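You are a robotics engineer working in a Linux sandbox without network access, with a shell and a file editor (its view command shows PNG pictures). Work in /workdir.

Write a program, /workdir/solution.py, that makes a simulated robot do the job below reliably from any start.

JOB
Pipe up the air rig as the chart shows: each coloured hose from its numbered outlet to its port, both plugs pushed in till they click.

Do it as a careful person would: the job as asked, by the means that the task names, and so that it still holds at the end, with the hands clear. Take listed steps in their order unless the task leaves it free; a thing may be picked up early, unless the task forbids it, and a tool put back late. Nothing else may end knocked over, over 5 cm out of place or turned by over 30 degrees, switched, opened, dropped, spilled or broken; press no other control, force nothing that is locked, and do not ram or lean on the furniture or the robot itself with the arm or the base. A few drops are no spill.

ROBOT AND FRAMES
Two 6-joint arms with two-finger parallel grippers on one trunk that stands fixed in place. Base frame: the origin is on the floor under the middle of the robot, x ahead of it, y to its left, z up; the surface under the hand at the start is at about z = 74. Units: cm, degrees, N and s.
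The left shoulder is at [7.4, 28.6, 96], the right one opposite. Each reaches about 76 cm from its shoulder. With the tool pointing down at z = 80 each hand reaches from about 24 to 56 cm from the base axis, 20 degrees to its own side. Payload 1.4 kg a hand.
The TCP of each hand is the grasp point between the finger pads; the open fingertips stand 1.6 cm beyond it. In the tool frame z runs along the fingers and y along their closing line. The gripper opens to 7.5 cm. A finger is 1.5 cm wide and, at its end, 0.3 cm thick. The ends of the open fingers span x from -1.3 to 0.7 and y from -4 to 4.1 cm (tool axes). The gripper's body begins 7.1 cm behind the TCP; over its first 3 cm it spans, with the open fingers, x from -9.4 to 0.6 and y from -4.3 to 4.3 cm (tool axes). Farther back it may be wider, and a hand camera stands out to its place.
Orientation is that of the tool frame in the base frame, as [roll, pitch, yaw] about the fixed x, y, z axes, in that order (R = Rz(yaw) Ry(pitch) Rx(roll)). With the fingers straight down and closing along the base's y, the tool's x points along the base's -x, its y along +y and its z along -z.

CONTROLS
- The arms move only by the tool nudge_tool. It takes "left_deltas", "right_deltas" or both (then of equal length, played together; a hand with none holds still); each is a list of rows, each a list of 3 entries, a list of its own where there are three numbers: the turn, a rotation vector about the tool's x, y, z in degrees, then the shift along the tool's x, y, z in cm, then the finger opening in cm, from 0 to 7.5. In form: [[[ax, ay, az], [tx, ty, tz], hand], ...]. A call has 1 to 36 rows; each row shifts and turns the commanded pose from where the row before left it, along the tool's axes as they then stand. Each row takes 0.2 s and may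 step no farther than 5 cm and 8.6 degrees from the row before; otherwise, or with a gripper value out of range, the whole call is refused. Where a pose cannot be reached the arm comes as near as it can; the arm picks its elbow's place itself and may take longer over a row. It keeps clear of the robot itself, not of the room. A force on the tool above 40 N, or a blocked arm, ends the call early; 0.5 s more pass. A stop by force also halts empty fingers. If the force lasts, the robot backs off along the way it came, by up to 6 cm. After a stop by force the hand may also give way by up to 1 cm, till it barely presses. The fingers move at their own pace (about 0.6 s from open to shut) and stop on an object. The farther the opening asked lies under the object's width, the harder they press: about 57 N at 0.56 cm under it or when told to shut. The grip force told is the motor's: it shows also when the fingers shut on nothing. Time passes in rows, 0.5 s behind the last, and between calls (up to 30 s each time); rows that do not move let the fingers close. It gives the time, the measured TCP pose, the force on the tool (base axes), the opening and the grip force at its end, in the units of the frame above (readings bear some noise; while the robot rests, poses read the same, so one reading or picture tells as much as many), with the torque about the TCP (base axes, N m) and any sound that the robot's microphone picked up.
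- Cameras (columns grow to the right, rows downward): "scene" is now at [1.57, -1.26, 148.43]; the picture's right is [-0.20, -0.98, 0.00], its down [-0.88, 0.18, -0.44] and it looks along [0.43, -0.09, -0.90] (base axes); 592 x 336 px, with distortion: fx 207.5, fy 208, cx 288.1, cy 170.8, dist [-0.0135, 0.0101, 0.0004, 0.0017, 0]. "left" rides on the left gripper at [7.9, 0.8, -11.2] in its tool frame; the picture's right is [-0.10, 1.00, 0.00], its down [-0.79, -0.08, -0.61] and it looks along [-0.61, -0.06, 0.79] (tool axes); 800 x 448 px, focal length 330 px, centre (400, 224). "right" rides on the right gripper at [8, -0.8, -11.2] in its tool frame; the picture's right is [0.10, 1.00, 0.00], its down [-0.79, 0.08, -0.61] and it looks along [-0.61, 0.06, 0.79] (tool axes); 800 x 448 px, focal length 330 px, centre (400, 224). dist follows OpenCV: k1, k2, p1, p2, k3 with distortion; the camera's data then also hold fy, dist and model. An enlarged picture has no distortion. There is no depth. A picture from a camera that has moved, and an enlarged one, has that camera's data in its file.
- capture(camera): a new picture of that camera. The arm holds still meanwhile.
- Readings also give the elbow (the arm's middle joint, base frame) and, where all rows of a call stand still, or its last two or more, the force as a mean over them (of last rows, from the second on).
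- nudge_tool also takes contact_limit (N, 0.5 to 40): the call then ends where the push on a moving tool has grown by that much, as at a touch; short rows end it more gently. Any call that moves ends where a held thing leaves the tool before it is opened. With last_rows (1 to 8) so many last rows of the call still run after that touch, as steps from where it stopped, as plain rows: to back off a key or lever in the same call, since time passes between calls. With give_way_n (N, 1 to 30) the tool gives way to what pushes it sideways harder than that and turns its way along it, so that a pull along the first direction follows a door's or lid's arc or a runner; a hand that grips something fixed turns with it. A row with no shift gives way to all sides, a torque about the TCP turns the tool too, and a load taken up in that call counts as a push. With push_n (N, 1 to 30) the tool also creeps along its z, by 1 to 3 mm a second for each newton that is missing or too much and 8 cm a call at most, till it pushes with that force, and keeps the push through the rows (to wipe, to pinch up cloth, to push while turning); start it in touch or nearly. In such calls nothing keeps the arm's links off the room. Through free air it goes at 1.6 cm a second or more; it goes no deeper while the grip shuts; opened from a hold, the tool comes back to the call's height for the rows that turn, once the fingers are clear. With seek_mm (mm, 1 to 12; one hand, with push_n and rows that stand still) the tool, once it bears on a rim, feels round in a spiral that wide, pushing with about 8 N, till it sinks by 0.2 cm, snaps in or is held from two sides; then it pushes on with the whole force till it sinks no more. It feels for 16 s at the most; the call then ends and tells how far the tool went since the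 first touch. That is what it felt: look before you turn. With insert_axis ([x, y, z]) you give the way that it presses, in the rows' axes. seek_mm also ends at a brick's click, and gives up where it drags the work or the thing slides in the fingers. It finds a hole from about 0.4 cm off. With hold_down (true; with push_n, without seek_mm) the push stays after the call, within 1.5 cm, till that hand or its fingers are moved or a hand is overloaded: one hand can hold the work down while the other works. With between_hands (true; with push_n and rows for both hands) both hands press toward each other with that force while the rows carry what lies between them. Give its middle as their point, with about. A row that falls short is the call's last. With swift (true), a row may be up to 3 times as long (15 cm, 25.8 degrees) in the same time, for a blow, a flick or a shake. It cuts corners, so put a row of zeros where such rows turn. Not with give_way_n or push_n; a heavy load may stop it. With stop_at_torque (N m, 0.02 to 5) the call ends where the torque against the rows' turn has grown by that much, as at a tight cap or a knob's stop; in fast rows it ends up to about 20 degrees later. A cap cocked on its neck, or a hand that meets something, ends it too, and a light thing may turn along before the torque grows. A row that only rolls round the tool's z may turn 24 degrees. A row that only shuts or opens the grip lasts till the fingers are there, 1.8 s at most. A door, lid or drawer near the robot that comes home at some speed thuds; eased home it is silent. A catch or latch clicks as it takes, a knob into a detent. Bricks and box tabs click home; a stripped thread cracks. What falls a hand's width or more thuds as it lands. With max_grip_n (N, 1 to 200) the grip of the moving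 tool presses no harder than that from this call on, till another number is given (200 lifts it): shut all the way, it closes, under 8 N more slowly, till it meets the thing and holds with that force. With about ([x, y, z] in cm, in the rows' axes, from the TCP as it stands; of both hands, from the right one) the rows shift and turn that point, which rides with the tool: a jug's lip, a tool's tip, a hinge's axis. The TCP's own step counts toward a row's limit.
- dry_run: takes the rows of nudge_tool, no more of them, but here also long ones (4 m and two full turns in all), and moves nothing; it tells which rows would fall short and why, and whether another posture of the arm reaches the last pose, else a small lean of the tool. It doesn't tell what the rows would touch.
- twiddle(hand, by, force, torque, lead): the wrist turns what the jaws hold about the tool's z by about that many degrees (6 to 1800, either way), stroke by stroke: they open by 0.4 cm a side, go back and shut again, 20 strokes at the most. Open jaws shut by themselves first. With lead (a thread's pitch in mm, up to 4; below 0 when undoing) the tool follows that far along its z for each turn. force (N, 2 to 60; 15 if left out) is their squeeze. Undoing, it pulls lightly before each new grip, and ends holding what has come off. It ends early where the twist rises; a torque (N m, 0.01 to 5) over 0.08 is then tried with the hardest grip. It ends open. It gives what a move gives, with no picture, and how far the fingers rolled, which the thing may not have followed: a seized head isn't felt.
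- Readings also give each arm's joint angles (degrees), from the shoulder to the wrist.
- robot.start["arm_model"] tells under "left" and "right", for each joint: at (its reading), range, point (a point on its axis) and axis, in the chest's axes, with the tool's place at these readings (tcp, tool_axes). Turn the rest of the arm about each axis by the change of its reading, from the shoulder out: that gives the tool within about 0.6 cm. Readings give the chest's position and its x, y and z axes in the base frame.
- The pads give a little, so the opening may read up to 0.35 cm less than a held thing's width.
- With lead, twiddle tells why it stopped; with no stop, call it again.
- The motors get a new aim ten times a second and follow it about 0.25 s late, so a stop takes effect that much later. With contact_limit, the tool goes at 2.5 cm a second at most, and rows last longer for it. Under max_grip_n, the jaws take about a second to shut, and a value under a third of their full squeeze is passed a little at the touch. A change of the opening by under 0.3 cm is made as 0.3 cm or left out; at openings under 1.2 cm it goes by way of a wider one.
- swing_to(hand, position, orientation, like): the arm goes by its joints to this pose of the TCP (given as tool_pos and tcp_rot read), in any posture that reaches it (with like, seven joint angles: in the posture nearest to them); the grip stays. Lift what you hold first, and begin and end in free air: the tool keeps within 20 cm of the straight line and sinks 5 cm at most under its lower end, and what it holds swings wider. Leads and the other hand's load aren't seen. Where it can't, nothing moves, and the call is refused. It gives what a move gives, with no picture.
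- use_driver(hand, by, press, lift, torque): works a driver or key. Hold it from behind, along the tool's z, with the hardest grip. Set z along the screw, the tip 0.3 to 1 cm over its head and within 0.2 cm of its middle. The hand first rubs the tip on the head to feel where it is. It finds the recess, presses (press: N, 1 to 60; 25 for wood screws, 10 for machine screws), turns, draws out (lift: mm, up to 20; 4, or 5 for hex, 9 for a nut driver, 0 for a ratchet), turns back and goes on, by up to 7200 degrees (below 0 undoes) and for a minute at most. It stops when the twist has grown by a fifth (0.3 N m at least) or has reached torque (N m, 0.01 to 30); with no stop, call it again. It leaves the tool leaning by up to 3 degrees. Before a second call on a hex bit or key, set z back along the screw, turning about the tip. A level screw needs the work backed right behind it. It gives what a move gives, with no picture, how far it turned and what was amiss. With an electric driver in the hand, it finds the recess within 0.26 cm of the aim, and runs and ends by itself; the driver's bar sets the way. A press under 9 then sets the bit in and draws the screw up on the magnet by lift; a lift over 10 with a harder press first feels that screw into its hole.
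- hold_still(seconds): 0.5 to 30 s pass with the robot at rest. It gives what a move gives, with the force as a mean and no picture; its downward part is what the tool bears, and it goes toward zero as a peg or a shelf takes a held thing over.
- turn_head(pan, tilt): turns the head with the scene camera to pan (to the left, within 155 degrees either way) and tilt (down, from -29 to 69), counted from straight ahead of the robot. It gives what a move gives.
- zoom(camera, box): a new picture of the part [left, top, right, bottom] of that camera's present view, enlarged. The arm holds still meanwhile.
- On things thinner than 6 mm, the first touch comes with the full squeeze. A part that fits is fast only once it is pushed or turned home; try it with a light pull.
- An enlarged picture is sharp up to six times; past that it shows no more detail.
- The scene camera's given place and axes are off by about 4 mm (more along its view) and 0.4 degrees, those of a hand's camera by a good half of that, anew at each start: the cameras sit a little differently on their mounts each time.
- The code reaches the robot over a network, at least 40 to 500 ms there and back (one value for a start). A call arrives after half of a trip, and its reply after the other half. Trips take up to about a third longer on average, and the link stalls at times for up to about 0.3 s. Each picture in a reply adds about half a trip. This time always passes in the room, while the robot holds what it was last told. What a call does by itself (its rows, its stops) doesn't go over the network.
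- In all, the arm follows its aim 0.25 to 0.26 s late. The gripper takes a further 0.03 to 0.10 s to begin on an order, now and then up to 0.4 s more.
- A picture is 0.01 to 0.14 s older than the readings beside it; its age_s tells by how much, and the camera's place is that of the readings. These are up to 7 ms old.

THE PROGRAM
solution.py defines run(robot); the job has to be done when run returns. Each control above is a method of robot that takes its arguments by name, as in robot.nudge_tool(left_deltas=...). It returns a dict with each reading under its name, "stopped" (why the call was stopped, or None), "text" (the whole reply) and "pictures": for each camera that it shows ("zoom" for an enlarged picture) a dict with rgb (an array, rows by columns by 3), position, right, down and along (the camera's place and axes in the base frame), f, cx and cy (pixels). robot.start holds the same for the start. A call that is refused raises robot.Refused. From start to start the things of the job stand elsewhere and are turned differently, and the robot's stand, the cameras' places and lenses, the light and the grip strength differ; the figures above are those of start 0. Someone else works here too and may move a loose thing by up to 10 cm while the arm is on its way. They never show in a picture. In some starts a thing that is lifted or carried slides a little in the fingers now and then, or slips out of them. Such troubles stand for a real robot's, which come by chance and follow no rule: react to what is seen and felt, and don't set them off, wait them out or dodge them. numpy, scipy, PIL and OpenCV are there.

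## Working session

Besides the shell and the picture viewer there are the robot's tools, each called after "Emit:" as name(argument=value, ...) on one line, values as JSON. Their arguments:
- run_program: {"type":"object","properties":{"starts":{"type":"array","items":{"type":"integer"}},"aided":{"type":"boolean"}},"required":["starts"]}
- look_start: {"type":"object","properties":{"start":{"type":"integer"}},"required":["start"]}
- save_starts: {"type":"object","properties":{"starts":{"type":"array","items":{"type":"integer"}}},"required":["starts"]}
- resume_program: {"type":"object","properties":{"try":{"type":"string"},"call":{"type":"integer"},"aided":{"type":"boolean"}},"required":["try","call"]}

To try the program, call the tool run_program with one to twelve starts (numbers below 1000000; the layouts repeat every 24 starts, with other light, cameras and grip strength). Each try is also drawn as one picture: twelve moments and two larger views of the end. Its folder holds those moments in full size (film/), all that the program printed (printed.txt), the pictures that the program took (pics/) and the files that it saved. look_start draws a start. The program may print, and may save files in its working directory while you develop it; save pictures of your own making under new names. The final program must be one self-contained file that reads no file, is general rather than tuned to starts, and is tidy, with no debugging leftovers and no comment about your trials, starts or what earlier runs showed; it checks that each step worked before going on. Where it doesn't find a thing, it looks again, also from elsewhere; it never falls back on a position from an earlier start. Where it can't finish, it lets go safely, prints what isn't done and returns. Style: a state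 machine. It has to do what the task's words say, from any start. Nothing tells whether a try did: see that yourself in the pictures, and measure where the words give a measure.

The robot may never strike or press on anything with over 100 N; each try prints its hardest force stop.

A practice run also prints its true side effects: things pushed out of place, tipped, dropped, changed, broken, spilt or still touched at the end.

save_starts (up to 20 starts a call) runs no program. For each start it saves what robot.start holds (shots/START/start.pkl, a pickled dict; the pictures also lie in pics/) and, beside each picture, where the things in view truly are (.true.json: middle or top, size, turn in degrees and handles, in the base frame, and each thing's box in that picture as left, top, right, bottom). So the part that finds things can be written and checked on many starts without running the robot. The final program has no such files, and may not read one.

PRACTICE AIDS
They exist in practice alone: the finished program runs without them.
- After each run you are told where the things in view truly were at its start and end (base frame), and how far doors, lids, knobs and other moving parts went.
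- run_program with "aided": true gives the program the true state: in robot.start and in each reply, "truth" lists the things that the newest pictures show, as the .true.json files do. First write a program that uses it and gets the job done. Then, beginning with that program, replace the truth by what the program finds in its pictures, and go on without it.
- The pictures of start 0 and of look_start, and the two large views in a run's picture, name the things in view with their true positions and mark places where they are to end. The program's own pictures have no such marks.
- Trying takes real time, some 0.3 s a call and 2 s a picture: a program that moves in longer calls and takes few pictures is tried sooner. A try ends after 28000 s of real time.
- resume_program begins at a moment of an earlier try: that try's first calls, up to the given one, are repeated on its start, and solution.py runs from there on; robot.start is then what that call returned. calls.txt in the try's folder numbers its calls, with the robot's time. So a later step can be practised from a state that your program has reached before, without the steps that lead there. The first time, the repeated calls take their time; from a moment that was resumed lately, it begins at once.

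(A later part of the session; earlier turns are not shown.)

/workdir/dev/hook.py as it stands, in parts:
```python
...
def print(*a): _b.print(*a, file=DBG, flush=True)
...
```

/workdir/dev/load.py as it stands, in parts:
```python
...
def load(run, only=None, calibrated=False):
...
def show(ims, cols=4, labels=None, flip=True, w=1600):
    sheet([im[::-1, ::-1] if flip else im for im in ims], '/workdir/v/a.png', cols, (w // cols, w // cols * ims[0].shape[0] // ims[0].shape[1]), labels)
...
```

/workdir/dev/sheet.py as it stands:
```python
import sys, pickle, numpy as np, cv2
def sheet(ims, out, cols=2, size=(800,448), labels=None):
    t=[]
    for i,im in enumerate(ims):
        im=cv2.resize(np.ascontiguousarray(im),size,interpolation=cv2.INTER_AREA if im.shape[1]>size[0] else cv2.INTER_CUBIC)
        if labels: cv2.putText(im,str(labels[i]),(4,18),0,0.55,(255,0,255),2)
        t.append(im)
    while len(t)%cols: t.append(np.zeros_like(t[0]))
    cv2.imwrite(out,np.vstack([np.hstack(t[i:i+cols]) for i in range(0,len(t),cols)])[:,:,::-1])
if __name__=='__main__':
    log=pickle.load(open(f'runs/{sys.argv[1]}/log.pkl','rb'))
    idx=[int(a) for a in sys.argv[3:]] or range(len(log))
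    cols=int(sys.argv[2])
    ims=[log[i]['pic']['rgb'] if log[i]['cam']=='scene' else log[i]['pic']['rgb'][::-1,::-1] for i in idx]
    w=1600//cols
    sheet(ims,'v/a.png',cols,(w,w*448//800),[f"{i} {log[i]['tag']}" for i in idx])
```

```bash
cd /workdir && cat src/60_plan.py src/40_bench.py
```

```text
# ---------------------------------------------------------------- planning

BAND = 3.2  # a plug this near to the side of a socket would end under that socket's hose
SPACING = 5.5  # between plugs that are laid aside
SPAN = 28.0  # a plug may lie this far from the socket of its hose's other end
SPRING = 55.0  # and left to itself, it points so many degrees forward of the line from there
TACTICS = ((False, 0.3), (False, -0.3), (True, 0.2), (False, -1.0), (True, -0.2))  # by the hose or not; least clearance

Grasp = namedtuple("Grasp", "place heading tilt opening by_hose")
Move = namedtuple("Move", "arm plug grasp socket spot")  # into a socket, or to a place and heading on the bench


def socket_pose(rig, name):
    """The hand's pose on a plug that is in a socket."""
    return grip_pose(rig.socket(name) - SEATED * rig.axes[:, 0], rig.place[2], PLUG_TILTS[0], Rig.HEIGHT - TABLE - 0.5)


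def arms_for(rig, name):
    """The arms that reach a socket, the nearer one first."""
    arms = sorted(rig.arms.values(), key=lambda arm: np.linalg.norm(arm.chain.points[0] - rig.socket(name)))
    return [arm for arm in arms if arm.reaches(socket_pose(rig, name))] or arms[:1]


class Planner:
    """Chooses the next move so that no plugged hose comes to lie over a loose plug."""

    def __init__(self, rig, bench, chart, filled, failures):
        self.rig, self.bench, self.chart, self.failures = rig, bench, chart, failures
        self.arms = list(rig.arms.values())
        self.across = {plug: rig.local(plug.place)[1] for plug in bench.plugs}
        self.open = {colour: [name for name in names if name not in filled] for colour, names in chart.items()}
        self.open = {colour: names for colour, names in self.open.items() if names}

    def next_move(self):
        for colour in dict.fromkeys(order[0] for order in sorted(itertools.permutations(self.open), key=self.effort)):
            blockers = self.blockers(colour)
            move = self.lay_aside(blockers) if blockers else self.connect(colour)
            if move:
                return move
        return next(filter(None, map(self.connect, self.open)), None)

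    def band(self, colours):
        """From where to where across the bench these hoses are still to lie."""
        offsets = [Rig.SOCKETS[name] for colour in colours for name in self.open[colour]]
        return min(offsets) - BAND, max(offsets) + BAND

    def blockers(self, colour):
        """The plugs of other loose hoses where this hose is to lie."""
        low, high = self.band([colour])
        return [plug for plug in self.bench.plugs
                if plug.colour != colour and low + 0.5 < self.across[plug] < high - 0.5 and self.in_front(plug)]

    def in_front(self, plug):
        return self.rig.local(plug.place)[0] < 0

    def way_aside(self, colour):
        """The side (1 for left) and the distance of the edge beyond which a hose is in no other's way."""
        low, high = self.band([other for other in self.open if other != colour])
        middle = np.mean([self.across[plug] for plug in self.bench.plugs if plug.colour == colour])
        return (1, high) if middle > (low + high) / 2 else (-1, -low)

    def effort(self, order):
        """Ranks an order of the hoses: one that is begun comes first, and little has to be laid aside."""
        blockers = {plug for k, colour in enumerate(order) for plug in self.blockers(colour) if plug.colour in order[k:]}
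        total = 0.0
        for plug in blockers:
            side, edge = self.way_aside(plug.colour)
            total += 5 + edge - side * self.across[plug]
        return len(self.open[order[0]]), round(total), [-self.band([colour])[0] for colour in order]

    def lay_aside(self, blockers):
        """Moves a hose that is in the way outward, and those beyond it as far as need be, the outermost plug first."""
        for colour in dict.fromkeys(plug.colour for plug in blockers):
            side, edge = self.way_aside(colour)
            inner = min(side * self.across[plug] for plug in self.bench.plugs if plug.colour == colour)
            plugs = [plug for plug in self.bench.plugs if side * self.across[plug] >= inner
                     and (plug.colour == colour or self.in_front(plug) and self.way_aside(plug.colour)[0] == side)]
            goals, goal = [], edge + 0.5
            for plug in sorted(plugs, key=lambda plug: side * self.across[plug]):
                if side * self.across[plug] < goal - 1.5:
                    goals.append((plug, goal))
                goal = max(goal, side * self.across[plug]) + SPACING
            for plug, goal in reversed(goals):
                wish, allowed = self.rig.point([-8, side * goal, 0]), side * self.bench.local[..., 1] > goal - 0.5
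                for tactic in TACTICS:
                    move = self.shift(plug, self.arms, wish, allowed, *tactic)
                    if move:
                        return move
        return None

    def awkwardness(self, plug, name):
        """Ranks the ways to begin a hose: the plug that is left behind should stay well to its own side of the socket."""
        others = [self.across[other] for other in self.bench.plugs if other.colour == plug.colour and other is not plug]
        gap = (Rig.SOCKETS[name] - others[0]) * np.sign(self.across[plug] - others[0]) if others else 0.0
        return (abs(gap - 12) if gap > 5.5 else 60 - gap) + 0.2 * np.linalg.norm(plug.place - self.rig.socket(name))

    def connect(self, colour):
        """The next move of a hose toward its sockets."""
        pairs = itertools.product([plug for plug in self.bench.plugs if plug.colour == colour], self.open[colour])
        pairs = sorted(pairs, key=lambda pair: self.awkwardness(*pair))
        pairs = [pair for k, pair in enumerate(pairs) if all(pair[0] is not plug for plug, _ in pairs[:k])]
        for (by_hose, least), (plug, name) in itertools.product(TACTICS, pairs):
            socket, arms = self.rig.socket(name), arms_for(self.rig, name)
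            arms.sort(key=lambda arm: np.linalg.norm(arm.chain.points[0] - (plug.place + socket) / 2))
            grasps = [] if by_hose else list(self.plug_grasps(plug, [(0, tilt) for tilt in PLUG_TILTS], least))
            for arm, grasp in itertools.product(arms, grasps):
                if can_take(arm, self.rig, *grasp[:3]):
                    return Move(arm, plug, grasp, name, None)
            apart = np.linalg.norm(self.bench.POINTS - plug.place, axis=2)
            move = self.shift(plug, arms, plug.point(-9 if by_hose else 0), apart > (5 if by_hose else 2), by_hose, least)
            if move:
                return move
        return None

    def failed(self, place):
        return sum(np.linalg.norm((place - other)[:2]) < 1.2 for other in self.failures)

    def plug_grasps(self, plug, leans, least):
        """Grasps of a plug's sleeve with at least so much clearance, for each (turn against the plug, tilt) of the hand."""
        if plug.score > 0 and self.failed(plug.place) < 2:
            room = self.bench.room(plug, self.bench.hose_at(plug))
            for swing, tilt in leans:
                _, opening, clearance = straddle(self.bench, room, plug.place, plug.heading + swing, SLEEVE_RADIUS)
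                if clearance > least:
                    yield Grasp(plug.place, plug.heading + swing, tilt, opening, False)

    def hose_grasps(self, plug, length, least):
        """Grasps of a plug's traced hose with at least so much clearance, those nearest to the plug first."""
        for place, heading, along in self.bench.stretches(plug, length):
            room = self.bench.room(passed=self.bench.near(place - 2 * level(heading), place + 2 * level(heading), 0.55))
            for swing in (0, 180):
                _, opening, clearance = straddle(self.bench, room, place, heading + swing, HOSE_RADIUS + 0.15)
                if clearance > least and not self.failed(place):
                    yield Grasp(place, heading + swing, 15.0, opening, True)

    def anchors(self, colour):
        return [self.rig.socket(name) for name in self.chart[colour] if name not in self.open[colour]]

    def haul(self, plug, length, least):
        """A move that draws a hose far from the near edge, over which its plug hangs."""
        bench = self.bench
        free = (bench.room(plug, np.isfinite(length)) > 1.0) & (bench.local[..., 0] < -7)
        for grasp, arm in itertools.product(self.hose_grasps(plug, length, least), self.arms):
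            if not can_take(arm, self.rig, *grasp[:3]):
                continue
            places = bench.POINTS[::6, ::6][free[::6, ::6]]
            tether = length[np.isfinite(length)].max() - length[bench.near(grasp.place, grasp.place, 1)].min()
            for anchor in self.anchors(plug.colour):
                places = places[np.linalg.norm(places - anchor, axis=1) < 0.8 * tether]
            gains = np.linalg.norm(places - plug.place, axis=1) - np.linalg.norm(grasp.place - plug.place)
            for k, swing in itertools.product(np.argsort(np.abs(gains - 25)), (0, -35, 35, -70, 70)):
                if gains[k] > 5 and can_take(arm, self.rig, places[k], grasp.heading + swing, grasp.tilt):
                    return Move(arm, plug, grasp, None, (places[k], grasp.heading + swing))
        return None

    def shift(self, plug, takers, wish, allowed, by_hose, least):
        """A move that lays a plug near a wished place, where one of these arms can take it to plug it in."""
        length = self.bench.trace(plug.colour, plug.point(-TAIL))
        if by_hose and plug.score == 0 and self.rig.local(plug.place)[0] < NEAR_EDGE:
            return self.haul(plug, length, least)
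        grasps = (self.hose_grasps(plug, length, least) if by_hose
                  else self.plug_grasps(plug, itertools.product((0, 180), SHIFT_TILTS), least))
        spots = self.spots(plug, self.bench.room(plug, self.bench.hose_at(plug) | (length < 20)), takers, wish, allowed,
                           4.0 if by_hose else 2.0)
        arms = sorted(self.arms, key=lambda arm: np.linalg.norm(arm.chain.points[0] - plug.place))
        for grasp in grasps:
            for arm in (arm for arm in arms if can_take(arm, self.rig, *grasp[:3])):
                spots, untried = itertools.tee(spots)
                for place, heading in itertools.islice(untried, 400):
                    swing = heading - plug.heading
                    spot = place + frame(swing) @ (grasp.place - plug.place), grasp.heading + swing
                    if self.rig.local(spot[0])[0] > NEAR_EDGE and can_take(arm, self.rig, *spot, grasp.tilt):
                        return Move(arm, plug, grasp, None, spot)
        return None

    def spots(self, plug, room, takers, wish, allowed, slack):
        """Free places and headings, the best first, where one of these arms could take a plug that is a bit off."""
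        bench = self.bench
        allowed = allowed & (room > 1.2) & (bench.local[..., 0] < -4 - slack)
        anchors = self.anchors(plug.colour)
        for anchor in anchors:
            allowed = allowed & bench.near(anchor, anchor, SPAN)
        for other in bench.plugs:
            if other.colour == plug.colour and other is not plug:
                allowed = allowed & ~bench.near(other.place, other.point(-6), SPACING - 1)
        places = bench.POINTS[::4, ::4][allowed[::4, ::4]]
        reach = np.min([np.linalg.norm((places - arm.chain.points[0])[:, :2], axis=1) for arm in takers], axis=0)
        places = places[reach < 62 - slack]
        options = []
        for heading in range(-90, 91, 15):
            sides = np.min([room[bench.cells(places + along * level(heading))] for along in (-1.3, 0.3)], axis=0)
            ends = np.min([room[bench.cells(places + along * level(heading))] for along in (-3, 2.8)], axis=0)
            cost = np.linalg.norm((places - wish)[:, :2], axis=1) + abs(wrap(heading - plug.heading)) / 15 + abs(heading) / 20
            for anchor in anchors:
                chord = heading_of((places - anchor + 4 * self.rig.axes[:, 0]).T)
                cost += np.abs(heading - chord + np.sign(chord) * SPRING) / 3
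            cost += 8 * np.maximum(3.3 - sides, 0) + 4 * np.maximum(2.0 - ends, 0)
            options += [(cost[k], k, heading) for k in np.flatnonzero((sides > 2.0) & (ends > 0.6))]
        for _, k, heading in sorted(options)[:2500]:
            for arm in takers:
                outward = unit((places[k] - arm.chain.points[0]) * [1, 1, 0])
                if all(can_take(arm, self.rig, places[k] + slack * outward, heading + swing, PLUG_TILTS[0]) for swing in (-12, 12)):
                    yield places[k], heading
                    break

# ---------------------------------------------------------------- the bench

BARE, OTHER, UNSEEN = 5, 6, 7  # labels beside those of the five colours


def box(xs, ys, zs):
    return np.array(list(itertools.product(xs, ys, zs)), float)


RIG_PARTS = [box((0, 6.6), (-28.8, 21.4), (-3.6, 2.9)), box((0.6, 6.6), (-29.2, 22.6), (2.9, 7.6))]  # rig axes


def gripper_parts(opening):
    """The corners of the gripper's convex parts, in tool axes."""
    parts = [box((-9.6, 0.7), (-4.6, 4.6), (-14.0, -6.6))]
    for side in (-1, 1):
        inner, tip, root = side * opening / 2, side * (opening / 2 + 0.35), side * (opening / 2 + 2.4)
        parts.append(np.vstack([box((-0.7, 0.4), (inner, tip), (1.6,)), box((0.9,), (inner, root), (-6.3,)),
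                                box((-6.3,), (inner, root), (-4.7,))]))
        parts.append(box((-9.6, 0.9), (inner, root), (-7.5, -5.4)))
    return parts


def paint(canvas, view, corners, value, margin=0):
    """Fills the outline of a convex body in a picture."""
    if view.depth(corners).max() > 1:
        front, back = (corners[(view.depth(corners) > 1) == side] for side in (True, False))
        cuts = [a + (b - a) * (view.depth(a) - 1) / (view.depth(a) - view.depth(b)) for a in front for b in back]
        hull = cv2.convexHull(np.int32(np.round(view.project(np.vstack([front] + cuts)))))
        cv2.fillConvexPoly(canvas, hull, value)
        if margin:
            cv2.polylines(canvas, [hull], True, value, 2 * margin)


def colour_labels(view):
    """Gives each pixel a label by its colour: a hose colour's index, BARE bench, or something OTHER."""
    colours = view.colours
    light = colours.max(axis=2)
    small = cv2.resize(light, None, fx=0.25, fy=0.25, interpolation=cv2.INTER_AREA)
    bench = cv2.morphologyEx(small, cv2.MORPH_CLOSE, cv2.getStructuringElement(cv2.MORPH_ELLIPSE, (17, 17)))
    bench = cv2.resize(cv2.blur(bench, (5, 5)), light.shape[::-1])
    labels = np.full(light.shape, OTHER, np.uint8)
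    warmth = cv2.blur(colours[..., 0] - colours[..., 2], (5, 5)) / (light + 0.03)
    labels[(warmth > 0.04) & (light > 0.5 * bench)] = BARE
    labels[light < 0.42 * bench] = COLOURS.index("black")
    for colour, least in (("yellow", 0.4), ("green", 0.2), ("blue", 0.25), ("red", 0.3)):
        labels[tint(colours, colour) > least] = COLOURS.index(colour)
< truncated lines 255-259 >
...he bench."""
    labels = colour_labels(view)
    for part in gripper_parts(view.opening):
        paint(labels, view, view.tool[0] + part @ view.tool[1].T, UNSEEN, 5)
    place, axes, _, joints = view.arm.other.links(view.arm.other.q)
    paint(labels, view, place + box((-10, 10), (-7, 7), (-22, 2.5)) @ axes.T, UNSEEN, 5)
    paint(labels, view, (joints[2:5, None] + box(*[(-5, 5)] * 3)).reshape(-1, 3), UNSEEN, 5)
    view.rig_labels = labels.copy()
    for part in RIG_PARTS:
        paint(labels, view, rig.point(part), UNSEEN, 2)
    rows, columns = np.indices(labels.shape)
    ground = view.on_level(np.dstack([columns, rows]), TABLE)
    local = rig.local(ground)
    behind = (local[..., 0] > 3) & (local[..., 1] > -27) & (local[..., 1] < 20)
    far = np.linalg.norm(ground - view.position, axis=2) > 65
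    labels[behind | far | (local[..., 0] > 26) | (ground[..., 0] < 14)] = UNSEEN
    view.labels = labels


def socket_labels(view, rig, name):
    """The labels of a view where a socket's plug would have its sleeve; None unless it shows that place well."""
    points = rig.socket(name) + box((-2.5, -2.1, -1.7, -1.3), (-0.25, 0, 0.25), (0.3,)) @ rig.axes.T
    pixels = view.project(points)
    if np.linalg.norm(points[0] - view.position) > 50 or not view.holds(pixels, 2).all():
        return None
    labels = view.rig_labels[tuple(np.int32(np.round(pixels)).T[::-1])]
    return None if (labels == UNSEEN).any() else labels


def plug_shown(views, rig, name, colour):
    """Whether the views show a plug of this colour in a socket; None where too few of them see that place."""
    seen = [socket_labels(view, rig, name) for view in views]
    shares = [np.mean(labels == COLOURS.index(colour)) for labels in seen if labels is not None]
    return bool(np.median(shares) > 0.45) if len(shares) >= 2 else None


def seated_plug(rig, name, colour):
    return Plug(colour, rig.socket(name) - SEATED * rig.axes[:, 0], rig.axes)


def proud_plugs(views, rig, filled):
    """The sockets whose plugs stand out farther than the others do."""
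    excess = {name: [] for name in filled}
    for view in views:
        plugs = {name: fit_plug([view], seated_plug(rig, name, colour), [0.3, 0.2, 0, 0, 1], (0.1, 0.04), 80)
                 for name, colour in filled.items() if socket_labels(view, rig, name) is not None}
        depths = {name: rig.local(plug.place)[0] for name, plug in plugs.items() if plug.score > 0.3}
        if len(depths) >= 3:
            for name, depth in depths.items():
                excess[name].append(np.median(list(depths.values())) - depth)
    return [name for name in filled if excess[name] and np.median(excess[name]) > 0.11]


def likeness(view, labels, colour, places, headings):
    """How well the labels suit a plug lying at each of these poses, up to 1."""
    marks = [(-0.8, 0, 1), (0, 0, 1), (0.8, 0, 1), (-0.6, 0.4, 1), (-0.6, -0.4, 1), (0.6, 0.4, 1), (0.6, -0.4, 1),
             (-2.6, 0, 2), (-3.2, 0, 2), (2.7, 0, -2), (3.6, 0, -2), (-2.7, 0.9, -1), (-2.7, -0.9, -1),
             (0, 1.4, -1), (0, -1.4, -1)]
    along, beside, weight = np.array(marks).T
    ahead = level(headings).T if np.ndim(headings) == 0 else np.array([level(h) for h in headings])
    points = places[:, None] + along[:, None] * ahead[:, None] + beside[:, None] * np.cross(UP, ahead)[:, None]
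    mask = cv2.GaussianBlur(np.float32(labels == COLOURS.index(colour)), (0, 0), 1.0)
    return view.sample(view.project(points), mask) @ weight / weight.clip(0).sum()


def refit_plug(view, plug):
    """A plug that was seen before, as this view shows it. One that is raised may stand on its nose."""
    if plug.rise < 0.05:
        return fit_plug([view], plug, [0.6, 0.5, 0, 0, 6])
    steepest = np.degrees(np.arcsin(min((plug.rise + 0.8) / TIP, 0.8)))
    guesses = [Plug(plug.colour, plug.place, frame(plug.heading, -dip)) for dip in np.arange(0, steepest, 8)]
    return max((fit_plug([view], guess, [0.6, 0.5, 0.25, 4, 6]) for guess in guesses), key=lambda fit: fit.score)


def spot_plugs(view, colour, hint=None):
    """The plugs of a colour that lie on the bench in a view, the likeliest first; the hint is a plug seen before."""
    labels, height = view.labels, hint.place[2] if hint else TABLE + SLEEVE_RADIUS
    inside = cv2.distanceTransform(np.uint8(labels == COLOURS.index(colour)), cv2.DIST_L2, 5)
    pixels = np.argwhere((inside > 2.5) & (inside >= cv2.dilate(inside, np.ones((5, 5)))))[:, ::-1]
    places = view.on_level(pixels, height)
    widths = (2 * inside[pixels[:, 1], pixels[:, 0]] - 1) * view.depth(places) / view.f
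    tried, plugs = [], [refit_plug(view, hint)] if hint else []
    for k in np.argsort(-widths):
        if not 0.85 < widths[k] < 2.4 or len(tried) > 7 or any(np.linalg.norm(places[k] - p) < 1.3 for p in tried):
            continue
        tried.append(places[k])
        trials = box((-0.6, -0.3, 0, 0.3, 0.6), (-0.6, -0.3, 0, 0.3, 0.6), range(0, 360, 10))
        spots = places[k] + trials * [1, 1, 0]
        likes = likeness(view, labels, colour, spots, trials[:, 2])
        if likes.max() > 0.5:
            best = likes.argmax()
            guess = Plug(colour, spots[best], frame(trials[best, 2]))
            plugs.append(fit_plug([view], guess, [0.3, 0.2, 0, 0, 6], (0.15, 0.06), 80))
    plugs = sorted((plug for plug in plugs if plug.score > 0.3), key=lambda plug: -plug.score)
    return [p for k, p in enumerate(plugs) if all(np.linalg.norm(p.place - q.place) > 1.1 for q in plugs[:k])]


def hide_plug(canvas, view, plug, value, margin=0.0):
    """Fills the outline of a plug in a picture, with a margin."""
    for corners, _ in PLUG_PARTS[1:]:
        paint(canvas, view, plug.place + corners @ plug.axes.T, value, int(round(margin * view.f / view.depth(plug.place))))


class Bench:
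    """What some views show of the bench: the loose plugs, and a map of all that lies on it."""
    CELL = 0.25
    POINTS = np.dstack([*np.mgrid[14:86:CELL, -68:72:CELL], np.full((288, 560), TABLE + HOSE_RADIUS)])

    def __init__(self, rig, views, loose, filled, hint=None):
        """loose: how many plugs of each colour to look for; filled: the colour in each socket that is done."""
        self.rig = rig
        self.plugs = [plug for colour in loose for plug in self.gather(views, colour, filled, hint)[:loose[colour]]]
        self.map = np.full(self.POINTS.shape[:2], UNSEEN, np.uint8)
        best = np.zeros(self.map.shape)
        for view in views:
            labels = view.labels.copy()
            for plug in self.plugs:
                outline = np.zeros_like(labels)
                hide_plug(outline, view, plug, 1, 0.3)
                labels[(outline > 0) & np.isin(labels, [COLOURS.index(plug.colour), COLOURS.index("black"), OTHER])] = BARE
            seen = cv2.remap(labels, np.float32(view.project(self.POINTS)), None, cv2.INTER_NEAREST, borderValue=UNSEEN)
            sharpness = (view.position[2] - TABLE) / ((self.POINTS - view.position) ** 2).sum(axis=2)
            better = (seen != UNSEEN) & (view.depth(self.POINTS) > 2) & (sharpness > best)
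            self.map[better], best[better] = seen[better], sharpness[better]
        specks = cv2.morphologyEx(np.uint8(self.map == OTHER), cv2.MORPH_OPEN, np.ones((2, 2))) == 0
        self.map[(self.map == OTHER) & specks] = BARE
        self.local = rig.local(self.POINTS)
        self.fixed = np.zeros(self.map.shape, bool)  # under plugged plugs, and hoses on their way down from them
        for name, colour in filled.items():
            socket, tail = rig.socket(name), rig.socket(name) - 4 * rig.axes[:, 0]
            raised = (self.map == COLOURS.index(colour)) & self.near(tail, tail - 3 * rig.axes[:, 0], 3.5)
            self.fixed |= self.near(socket, tail, 1.5) | (cv2.dilate(np.uint8(raised), np.ones((7, 7))) > 0)

    def gather(self, views, colour, filled, hint):
        """The plugs of a colour that the views agree on, the surest first. Where the lines of sight
        to one meet well above the bench, it lies on other hoses."""
        sockets = [seated_plug(self.rig, name, colour).place for name in filled if filled[name] == colour]
        rises, found, ranked = np.arange(0, 2.6, 0.1), [], []
        for view in views:
            for plug in spot_plugs(view, colour, hint):
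                sight = view.position - plug.place
                if all(np.linalg.norm(np.cross(unit(sight), place - view.position)) > 1.6 for place in sockets):
                    weight = plug.score * (30 / np.linalg.norm(sight)) ** 0.5
                    found.append((weight, view, plug, plug.place + np.outer(rises, sight / sight[2])))
        found.sort(key=lambda sighting: -sighting[0])
        while found:
            weights, viewers, plugs, lines = zip(*found)
            apart = np.linalg.norm(lines - lines[0], axis=2)
            meeting = np.argmax(weights @ np.exp(-(apart / 0.6) ** 2) - 0.1 * rises)
            same = apart[:, meeting] < 1.25
            plug = plugs[0]
            if meeting > 3:
                plug = refit_plug(viewers[0], Plug(colour, lines[0][meeting - 2], plug.axes))
            ranked.append((weights[0] + 0.3 * same @ weights, plug))
            found = list(itertools.compress(found, ~same))
        return [plug for weight, plug in sorted(ranked, key=lambda pair: -pair[0]) if weight > 0.45]

    def guess_hidden(self, loose, filled):
        """Adds a plug without a score where a hose runs out of sight before its plug is found."""
        for colour, count in loose.items():
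            ends = [plug.point(-TAIL) for plug in self.plugs if plug.colour == colour]
            _, parts, stats, _ = cv2.connectedComponentsWithStats(np.uint8((self.map == COLOURS.index(colour)) & ~self.fixed))
            own = (parts > 0) & (stats[parts, cv2.CC_STAT_AREA] >= 12)
            if len(ends) >= count or not own.any():
                continue
            ends += [self.rig.socket(name) - 8 * self.rig.axes[:, 0] for name in filled if filled[name] == colour]
            points = self.POINTS[own]
            if ends:
                length = self.trace(colour, points[np.linalg.norm(points - ends[0], axis=1).argmin()])[own]
                end = points[np.where(np.isfinite(length), length, -1).argmax()]
            else:
                end = points[self.local[own][:, 0].argmax()]
            heading = heading_of(end - points[np.linalg.norm(points - end, axis=1) < 3].mean(axis=0))
            self.plugs.append(Plug(colour, end + TAIL * level(heading), frame(heading)))

    def cells(self, points):
        index = np.round((points[..., :2] - self.POINTS[0, 0, :2]) / self.CELL).astype(int)
        index = np.clip(index, 0, np.array(self.map.shape) - 1)
        return index[..., 0], index[..., 1]

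    def near(self, start, end, radius):
        """The cells within a radius of a stretch."""
        mask = np.zeros(self.map.shape, np.uint8)
        ends = [tuple(int(i) for i in self.cells(point)[::-1]) for point in (start, end)]
        return cv2.line(mask, *ends, 1, max(1, int(2 * radius / self.CELL))) > 0

    def room(self, own=None, passed=None):
        """Each cell's distance from the nearest thing, below zero within one, leaving out one plug and some cells."""
        taken = self.map != BARE
        if passed is not None:
            taken &= ~passed
        for plug in self.plugs:
            if plug is not own:
                taken |= self.near(plug.point(-1.3), plug.point(1.1), 0.7) | self.near(plug.place, plug.point(2.8), 0.35)
        taken |= self.fixed
        outside, inside = (cv2.distanceTransform(np.uint8(mask), cv2.DIST_L2, 5) for mask in (~taken, taken))
        return np.where(taken, 0.5 - inside, outside - 0.5) * self.CELL

    def hose_at(self, plug):
        """The cells of a plug's own hose just behind it."""
        return (self.map == COLOURS.index(plug.colour)) & self.near(plug.place, plug.point(-6), 2.0)

    def trace(self, colour, start):
        """How far along a hose each of its cells lies from a point; it may pass under other things."""
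        own = self.map == COLOURS.index(colour)
        passable = (cv2.dilate(np.uint8(own), np.ones((9, 9))) > 0) & (self.map != BARE)
        passable = cv2.dilate(np.uint8(passable), np.ones((3, 3))) > 0
        front = self.near(start, start, 1.0)
        length = np.where(front, 0.0, np.inf)
        for step in range(1, int(46 / self.CELL)):
            kernel = cv2.getStructuringElement(cv2.MORPH_CROSS if step % 2 else cv2.MORPH_RECT, (3, 3))
            last, front = np.uint8(front), (cv2.dilate(np.uint8(front), kernel) > 0) & passable & np.isinf(length)
            if last.any() and not front.any():  # a raised stretch leaves a gap in the map
                gaps = cv2.distanceTransform(np.uint8(np.isinf(length)), cv2.DIST_L2, 5) * self.CELL
                ahead = own & (gaps > 0) & (gaps < 4)
                front = ahead & (gaps < gaps[ahead].min(initial=4) + 0.5)
            length[front] = 1.0 + step * self.CELL
        return np.where(own, length, np.inf)

    def stretches(self, plug, length):
        """Straight bits of a plug's traced hose: place, heading toward the plug, and length from it.
        Where the hose crosses itself, they follow the branch that bends least."""
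        found = [(plug.point(-TAIL), plug.heading, 0.0)]
        for along in np.arange(2.5, 30, 1.0):
            count, parts = cv2.connectedComponents(np.uint8(np.abs(length - along) < 1.3))
            last, bits = found[-1], []
            for part in range(1, count):
                points, lengths = self.POINTS[parts == part], length[parts == part]
                if len(points) < 10:
                    continue
                spread, ways = np.linalg.eigh(np.cov(points[:, :2].T))
                if spread[0] < 0.3 ** 2 and spread[1] > 0.55 ** 2:
                    way = -ways[:, 1] * np.sign(np.cov(points[:, :2] @ ways[:, 1], lengths)[0, 1])
                    bits.append((points.mean(axis=0), heading_of(way), along))
            if bits:
                bit = min(bits, key=lambda bit: abs(wrap(bit[1] - last[1])))
                if abs(wrap(bit[1] - last[1])) < 20 + 12 * (along - last[2]):
                    found.append(bit)
        return found[1:]

    def stretch_at(self, colour, place, heading):
        """The place and heading of the bit of hose nearest to these, and its cells; None where there is none."""
        own = (self.map == COLOURS.index(colour)) & self.near(place - level(heading), place + level(heading), 1.5)
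        if own.sum() < 10:
            return None
        parts = cv2.connectedComponents(np.uint8(own))[1]
        own = parts == parts[own][np.linalg.norm(self.POINTS[own] - place, axis=1).argmin()]
        points = self.POINTS[own]
        if len(points) < 10:
            return None
        way = np.linalg.eigh(np.cov(points.T))[1][:, 2]
        way *= np.sign(way @ level(heading))
        return points.mean(axis=0), heading_of(way), own
```

```bash
cd /workdir/dev && cat maps.py; python maps.py 031_start46 3 4 5 6 7 8 9 10 11 12 13 14
```

```text
import sys,glob,cv2
from sheet import sheet
run=sys.argv[1]; fs=sorted(glob.glob(f'/workdir/runs/{run}/map*.png'))
idx=[int(a) for a in sys.argv[2:]] or list(range(len(fs)))
cols=2 if len(idx)<=4 else 3 if len(idx)<=9 else 4
w=1600//cols
sheet([cv2.imread(fs[i])[110:570,60:1000,::-1] for i in idx],'/workdir/v/a.png',cols,(w,w*460//940),idx)
```

View /workdir/dev/v/a.png

```text
The path /workdir/dev/v/a.png does not exist. Please provide a valid path.
```

View /workdir/v/a.png

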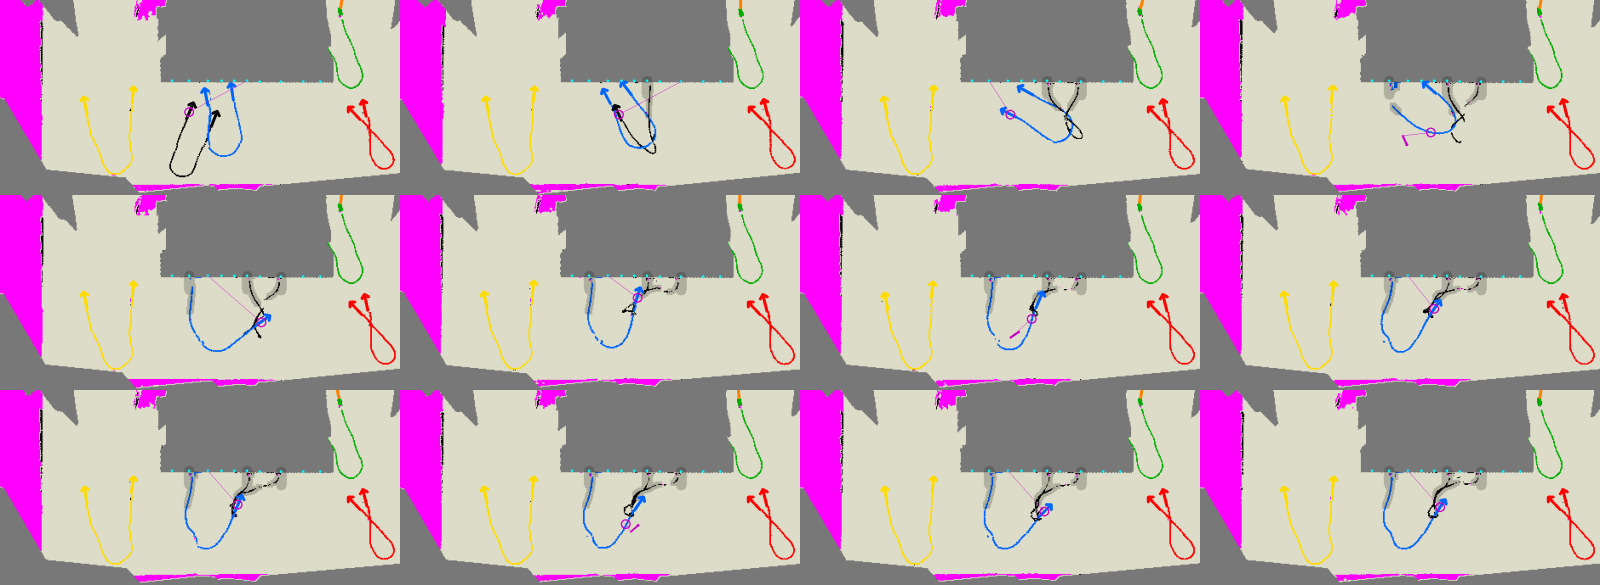

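```bash
cd /workdir/dev && cat sheet.py; ls; ls ../runs/031_start46/pics | head -5; python - <<'E'
import pickle
L=pickle.load(open('/workdir/runs/031_start46/log.pkl','rb'))['log']
for i,e in enumerate(L):
    if 5<=e['k']<=12 and e['tag']!='survey': print(i,e['n'],e['k'],e['tag'],e['side'],e['box'])
E
```

```text
import sys, pickle, numpy as np, cv2
def sheet(ims, out, cols=2, size=(800,448), labels=None):
    t=[]
    for i,im in enumerate(ims):
        im=cv2.resize(np.ascontiguousarray(im),size,interpolation=cv2.INTER_AREA if im.shape[1]>size[0] else cv2.INTER_CUBIC)
        if labels: cv2.putText(im,str(labels[i]),(4,18),0,0.55,(255,0,255),2)
        t.append(im)
    while len(t)%cols: t.append(np.zeros_like(t[0]))
    cv2.imwrite(out,np.vstack([np.hstack(t[i:i+cols]) for i in range(0,len(t),cols)])[:,:,::-1])
if __name__=='__main__':
    log=pickle.load(open(f'runs/{sys.argv[1]}/log.pkl','rb'))
    idx=[int(a) for a in sys.argv[3:]] or range(len(log))
    cols=int(sys.argv[2])
    ims=[log[i]['pic']['rgb'] if log[i]['cam']=='scene' else log[i]['pic']['rgb'][::-1,::-1] for i in idx]
    w=1600//cols
    sheet(ims,'v/a.png',cols,(w,w*448//800),[f"{i} {log[i]['tag']}" for i in idx])
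b.sh
ba0.pkl
base.py
e0.pkl
e_fin.py
e_held.py
e_join.py
e_rim.py
e_rim2.py
e_rim3.py
e_see.py
e_var.py
ed.py
exp_fric.py
exp_geo.py
exp_scene.py
exp_survey.py
fric.py
fric2.py
geo1.py
geo2.py
geo3.py
held.pkl
hook.py
lay.py
load.py
maps.py
mk_held.py
obs.pkl
reach.py
sheet.py
sight.pkl
t_cal.py
t_cal2.py
t_ch0.py
t_ch1.py
t_ch2.py
t_ch3.py
t_dbg.py
t_depth.py
t_fit.py
t_fric.py
t_geom.py
t_grip.py
t_held.py
t_home.py
t_home2.py
t_hov.py
t_hov2.py
t_ins.py
t_lay.py
t_m2.py
t_model.py
t_obs.py
t_pl.py
t_plan.py
t_plug.py
t_pokes.py
t_rais2.py
t_raised.py
t_seat.py
t_second.py
t_spot.py
t_tip.py
t_tr.py
t_tri.py
t_tri2.py
t_zoom.py
tri_027_start1.pkl
tri_027_start7.pkl
000_left.json
000_left.png
000_right.json
000_right.png
000_scene.json
61 198 5 take_plug right None
62 209 5 align right (290, 140, 510, 263)
63 214 5 align right (290, 140, 510, 263)
72 248 6 take_plug right None
73 258 6 align right (290, 140, 510, 263)
74 263 6 align right (290, 140, 510, 263)
83 296 7 take_hose left None
92 327 8 take_plug right None
101 362 9 take_plug right None
102 373 9 align right (290, 140, 510, 263)
111 400 10 take_hose right None
120 435 11 take_plug right None
121 446 11 align right (290, 140, 510, 263)
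130 474 12 take_plug right None
131 485 12 align right (290, 140, 510, 263)
132 491 12 align right (290, 140, 510, 263)
133 497 12 align right (290, 140, 510, 263)
```

```bash
cd /workdir/dev && cat load.py | head -40; ls ../runs/031_start46/pics | sed -n 1,400p | grep png | sed -n 55,135p | tr '\n' ' '; ls ../runs/031_start46/pics | wc -l
```

```text
import glob, json, pickle, sys, numpy as np, cv2
np.set_printoptions(precision=2, suppress=True, linewidth=200)
exec(''.join(open(f).read() for f in sorted(glob.glob('/workdir/src/*.py'))))
from sheet import sheet
class Fake:
    def __init__(s, start): s.start = start
def load(run, only=None, calibrated=False):
    d = pickle.load(open(f'/workdir/runs/{run}/log.pkl', 'rb'))
    arms = {s: Arm(Fake(d['start']), s) for s in SIDES}; views = []
    files = sorted((f[:-4] for f in glob.glob(f'/workdir/runs/{run}/pics/*.png') if '/000_' not in f), key=lambda f: int(f.split('/')[-1].split('_')[0]))
    if len(files) != len(d['log']): print('!! pictures', len(files), 'log', len(d['log']))
    for i, (l, f) in enumerate(zip(d['log'], files)):
        if only is not None and not only(i, l): continue
        pic = json.load(open(f + '.json'))
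        pic['rgb'] = cv2.imread(f + '.png')[:, :, ::-1]
        a = arms[l['side']]; a.read(l['reply'])
        if calibrated: a.offset, a.mount, a.base, a.gains, a.q = l['offset'], l['mount'], l['base'], l['gains'], l['q']
        v = View(a, pic); v.log = l; v.i = i; views.append(v)
    return arms, views
def show(ims, cols=4, labels=None, flip=True, w=1600):
    sheet([im[::-1, ::-1] if flip else im for im in ims], '/workdir/v/a.png', cols, (w // cols, w // cols * ims[0].shape[0] // ims[0].shape[1]), labels)
def true_plugs(views):
    T = {}
    for v in views:
        for t in v.log['truth'] or []:
            if 'plug' in t['name']: T[t['name'], tuple(t['centre'])] = t
    return list(T.values())
def draw_plug(im, v, p, k=1):
    pts, ways, kind = p.outline(v)
    for u, c in zip(v.project(p.place + pts @ p.axes.T), kind):
        cv2.circle(im, tuple(np.int32(((u + 0.5) * k - 0.5) * 16)), 20, {1: (0, 255, 255), -1: (255, 0, 255), 0: (0, 255, 0)}[int(c)], -1, cv2.LINE_AA, 4)
    return im
def tplug(t):
    A = frame(t['yaw'] + 90); return Plug(t['name'].split()[0], np.array(t['centre']) - 0.6 * A[:, 0] + [0, 0, 0.05], A)
1064_right.png 1067_left.png 1069_left.png 106_right.png 1071_left.png 1075_right.png 1086_zoom.png 108_right.png 1105_zoom.png 1129_right.png 112_right.png 1131_right.png 1133_right.png 1135_right.png 1137_right.png 1141_left.png 1143_left.png 1146_left.png 1150_right.png 1155_right.png 1157_right.png 1159_right.png 1161_right.png 1163_right.png 1167_left.png 1169_left.png 1171_left.png 1175_right.png 1192_right.png 1194_right.png 1196_right.png 1198_right.png 1200_right.png 1203_left.png 1206_left.png 1208_left.png 1212_right.png 1217_right.png 1219_right.png 1221_right.png 1223_right.png 1225_right.png 1229_left.png 1231_left.png 1233_left.png 1237_right.png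 1249_zoom.png 1256_right.png 1258_right.png 1260_right.png 1262_right.png 1264_right.png 1267_left.png 1269_left.png 1271_left.png 1276_right.png 1286_zoom.png 1299_right.png 1301_right.png 1303_right.png 1305_right.png 1307_right.png 130_right.png 1310_left.png 1312_left.png 1314_left.png 1317_left.png 1326_zoom.png 132_right.png 135_right.png 137_right.png 139_right.png 143_left.png 145_left.png 147_left.png 152_right.png 168_right.png 170_right.png 173_right.png 175_right.png 177_right.png 632
```

```bash
cd /workdir/dev && cat > pics.py <<'E'
from load import *
run=sys.argv[1]; idx=[int(a) for a in sys.argv[2:]]
arms,V=load(run,lambda i,l:i in idx,True)
show([v.rgb for v in V],2 if len(V)<=4 else 3,[f"{v.i} k{v.log['k']} {v.log['tag']}" for v in V])
E
OMP_NUM_THREADS=1 python pics.py 031_start46 72 83 92 101 111 130
```

```text
(no output)
```

View /workdir/v/a.png

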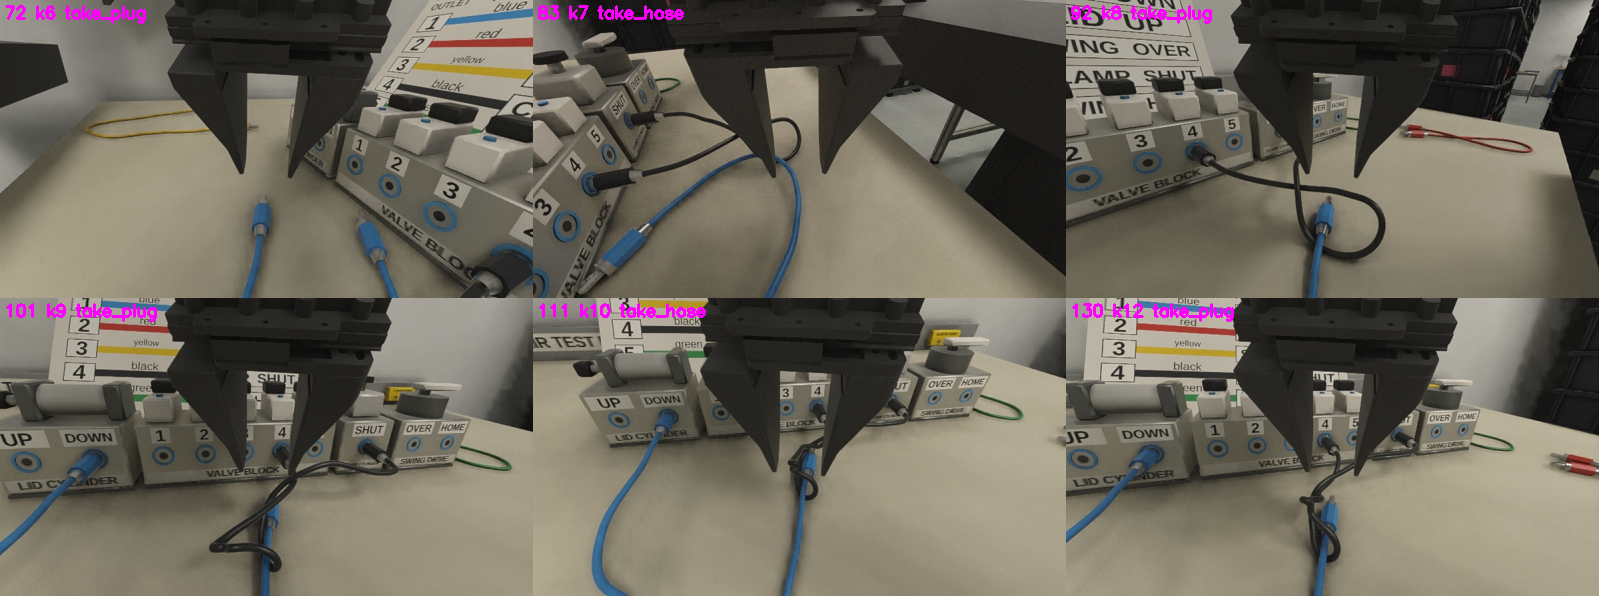

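```bash
cd /workdir/dev && cat t_plan.py; python maps.py 031_start47 0 1 10 13
```

```text
from load import *
import time
hook=open('/workdir/dev/hook.py').read(); exec(hook[hook.index('PAL='):hook.index('MAPS = []')])
CHART={'blue': ('1', 'LID DOWN'), 'red': ('2', 'LID UP'), 'yellow': ('3', 'SWING OVER'), 'black': ('4', 'CLAMP SHUT'), 'green': ('5', 'SWING HOME')}
def bench_at(run,k):
    arms,views=load(run,lambda i,l:l['tag']=='survey' and l['k']==k,True); views=views[-8:]
    arms['left'].other,arms['right'].other=arms['right'],arms['left']
    rig=Rig(arms); l=views[-1].log; rig.place=l['rig']
    for v in views:
        for s,a in arms.items(): a.q=v.log['qs'][s]
        label_view(v,rig)
    filled={n:c for c,ns in CHART.items() for n in ns if plug_shown(views,rig,n,c)}; loose=Counter(c for c,ns in CHART.items() for n in ns if n not in filled)
    b=Bench(rig,views,loose,filled); b.guess_hidden(loose,filled); return rig,b,filled,views
if __name__=='__main__':
    ims=[]
    for a in sys.argv[1:]:
        run,ks=a.split(':')
        for k in map(int,ks.split(',')):
            rig,b,filled,views=bench_at(run,k); t=time.process_time()
            m=Planner(rig,b,CHART,filled,[]).next_move(); G=m and m.grasp
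            print(run,k,'%.1fs'%(time.process_time()-t),m and '%s %s %s h%.0f t%.0f o%.1f %s -> %s' % (m.arm.side, m.plug.colour + (' r%.1f p%.0f' % (m.plug.rise, m.plug.pitch)) * int(m.plug.rise > 0.15), G.place[:2], G.heading, G.tilt, G.opening, 'HOSE' * G.by_hose, m.socket or (m.spot[0][:2], round(m.spot[1]))),[n for c,ns in CHART.items() for n in ns if plug_shown(views,rig,n,c)!=(n in filled)])
            ims.append(draw_bench(b,m)[::-1,::-1][110:570,60:1000])
    cols=2 if len(ims)<=4 else 3 if len(ims)<=9 else 4; w=1600//cols
    sheet(ims,'/workdir/v/a.png',cols,(w,w*460//940),list(range(len(ims))))
```

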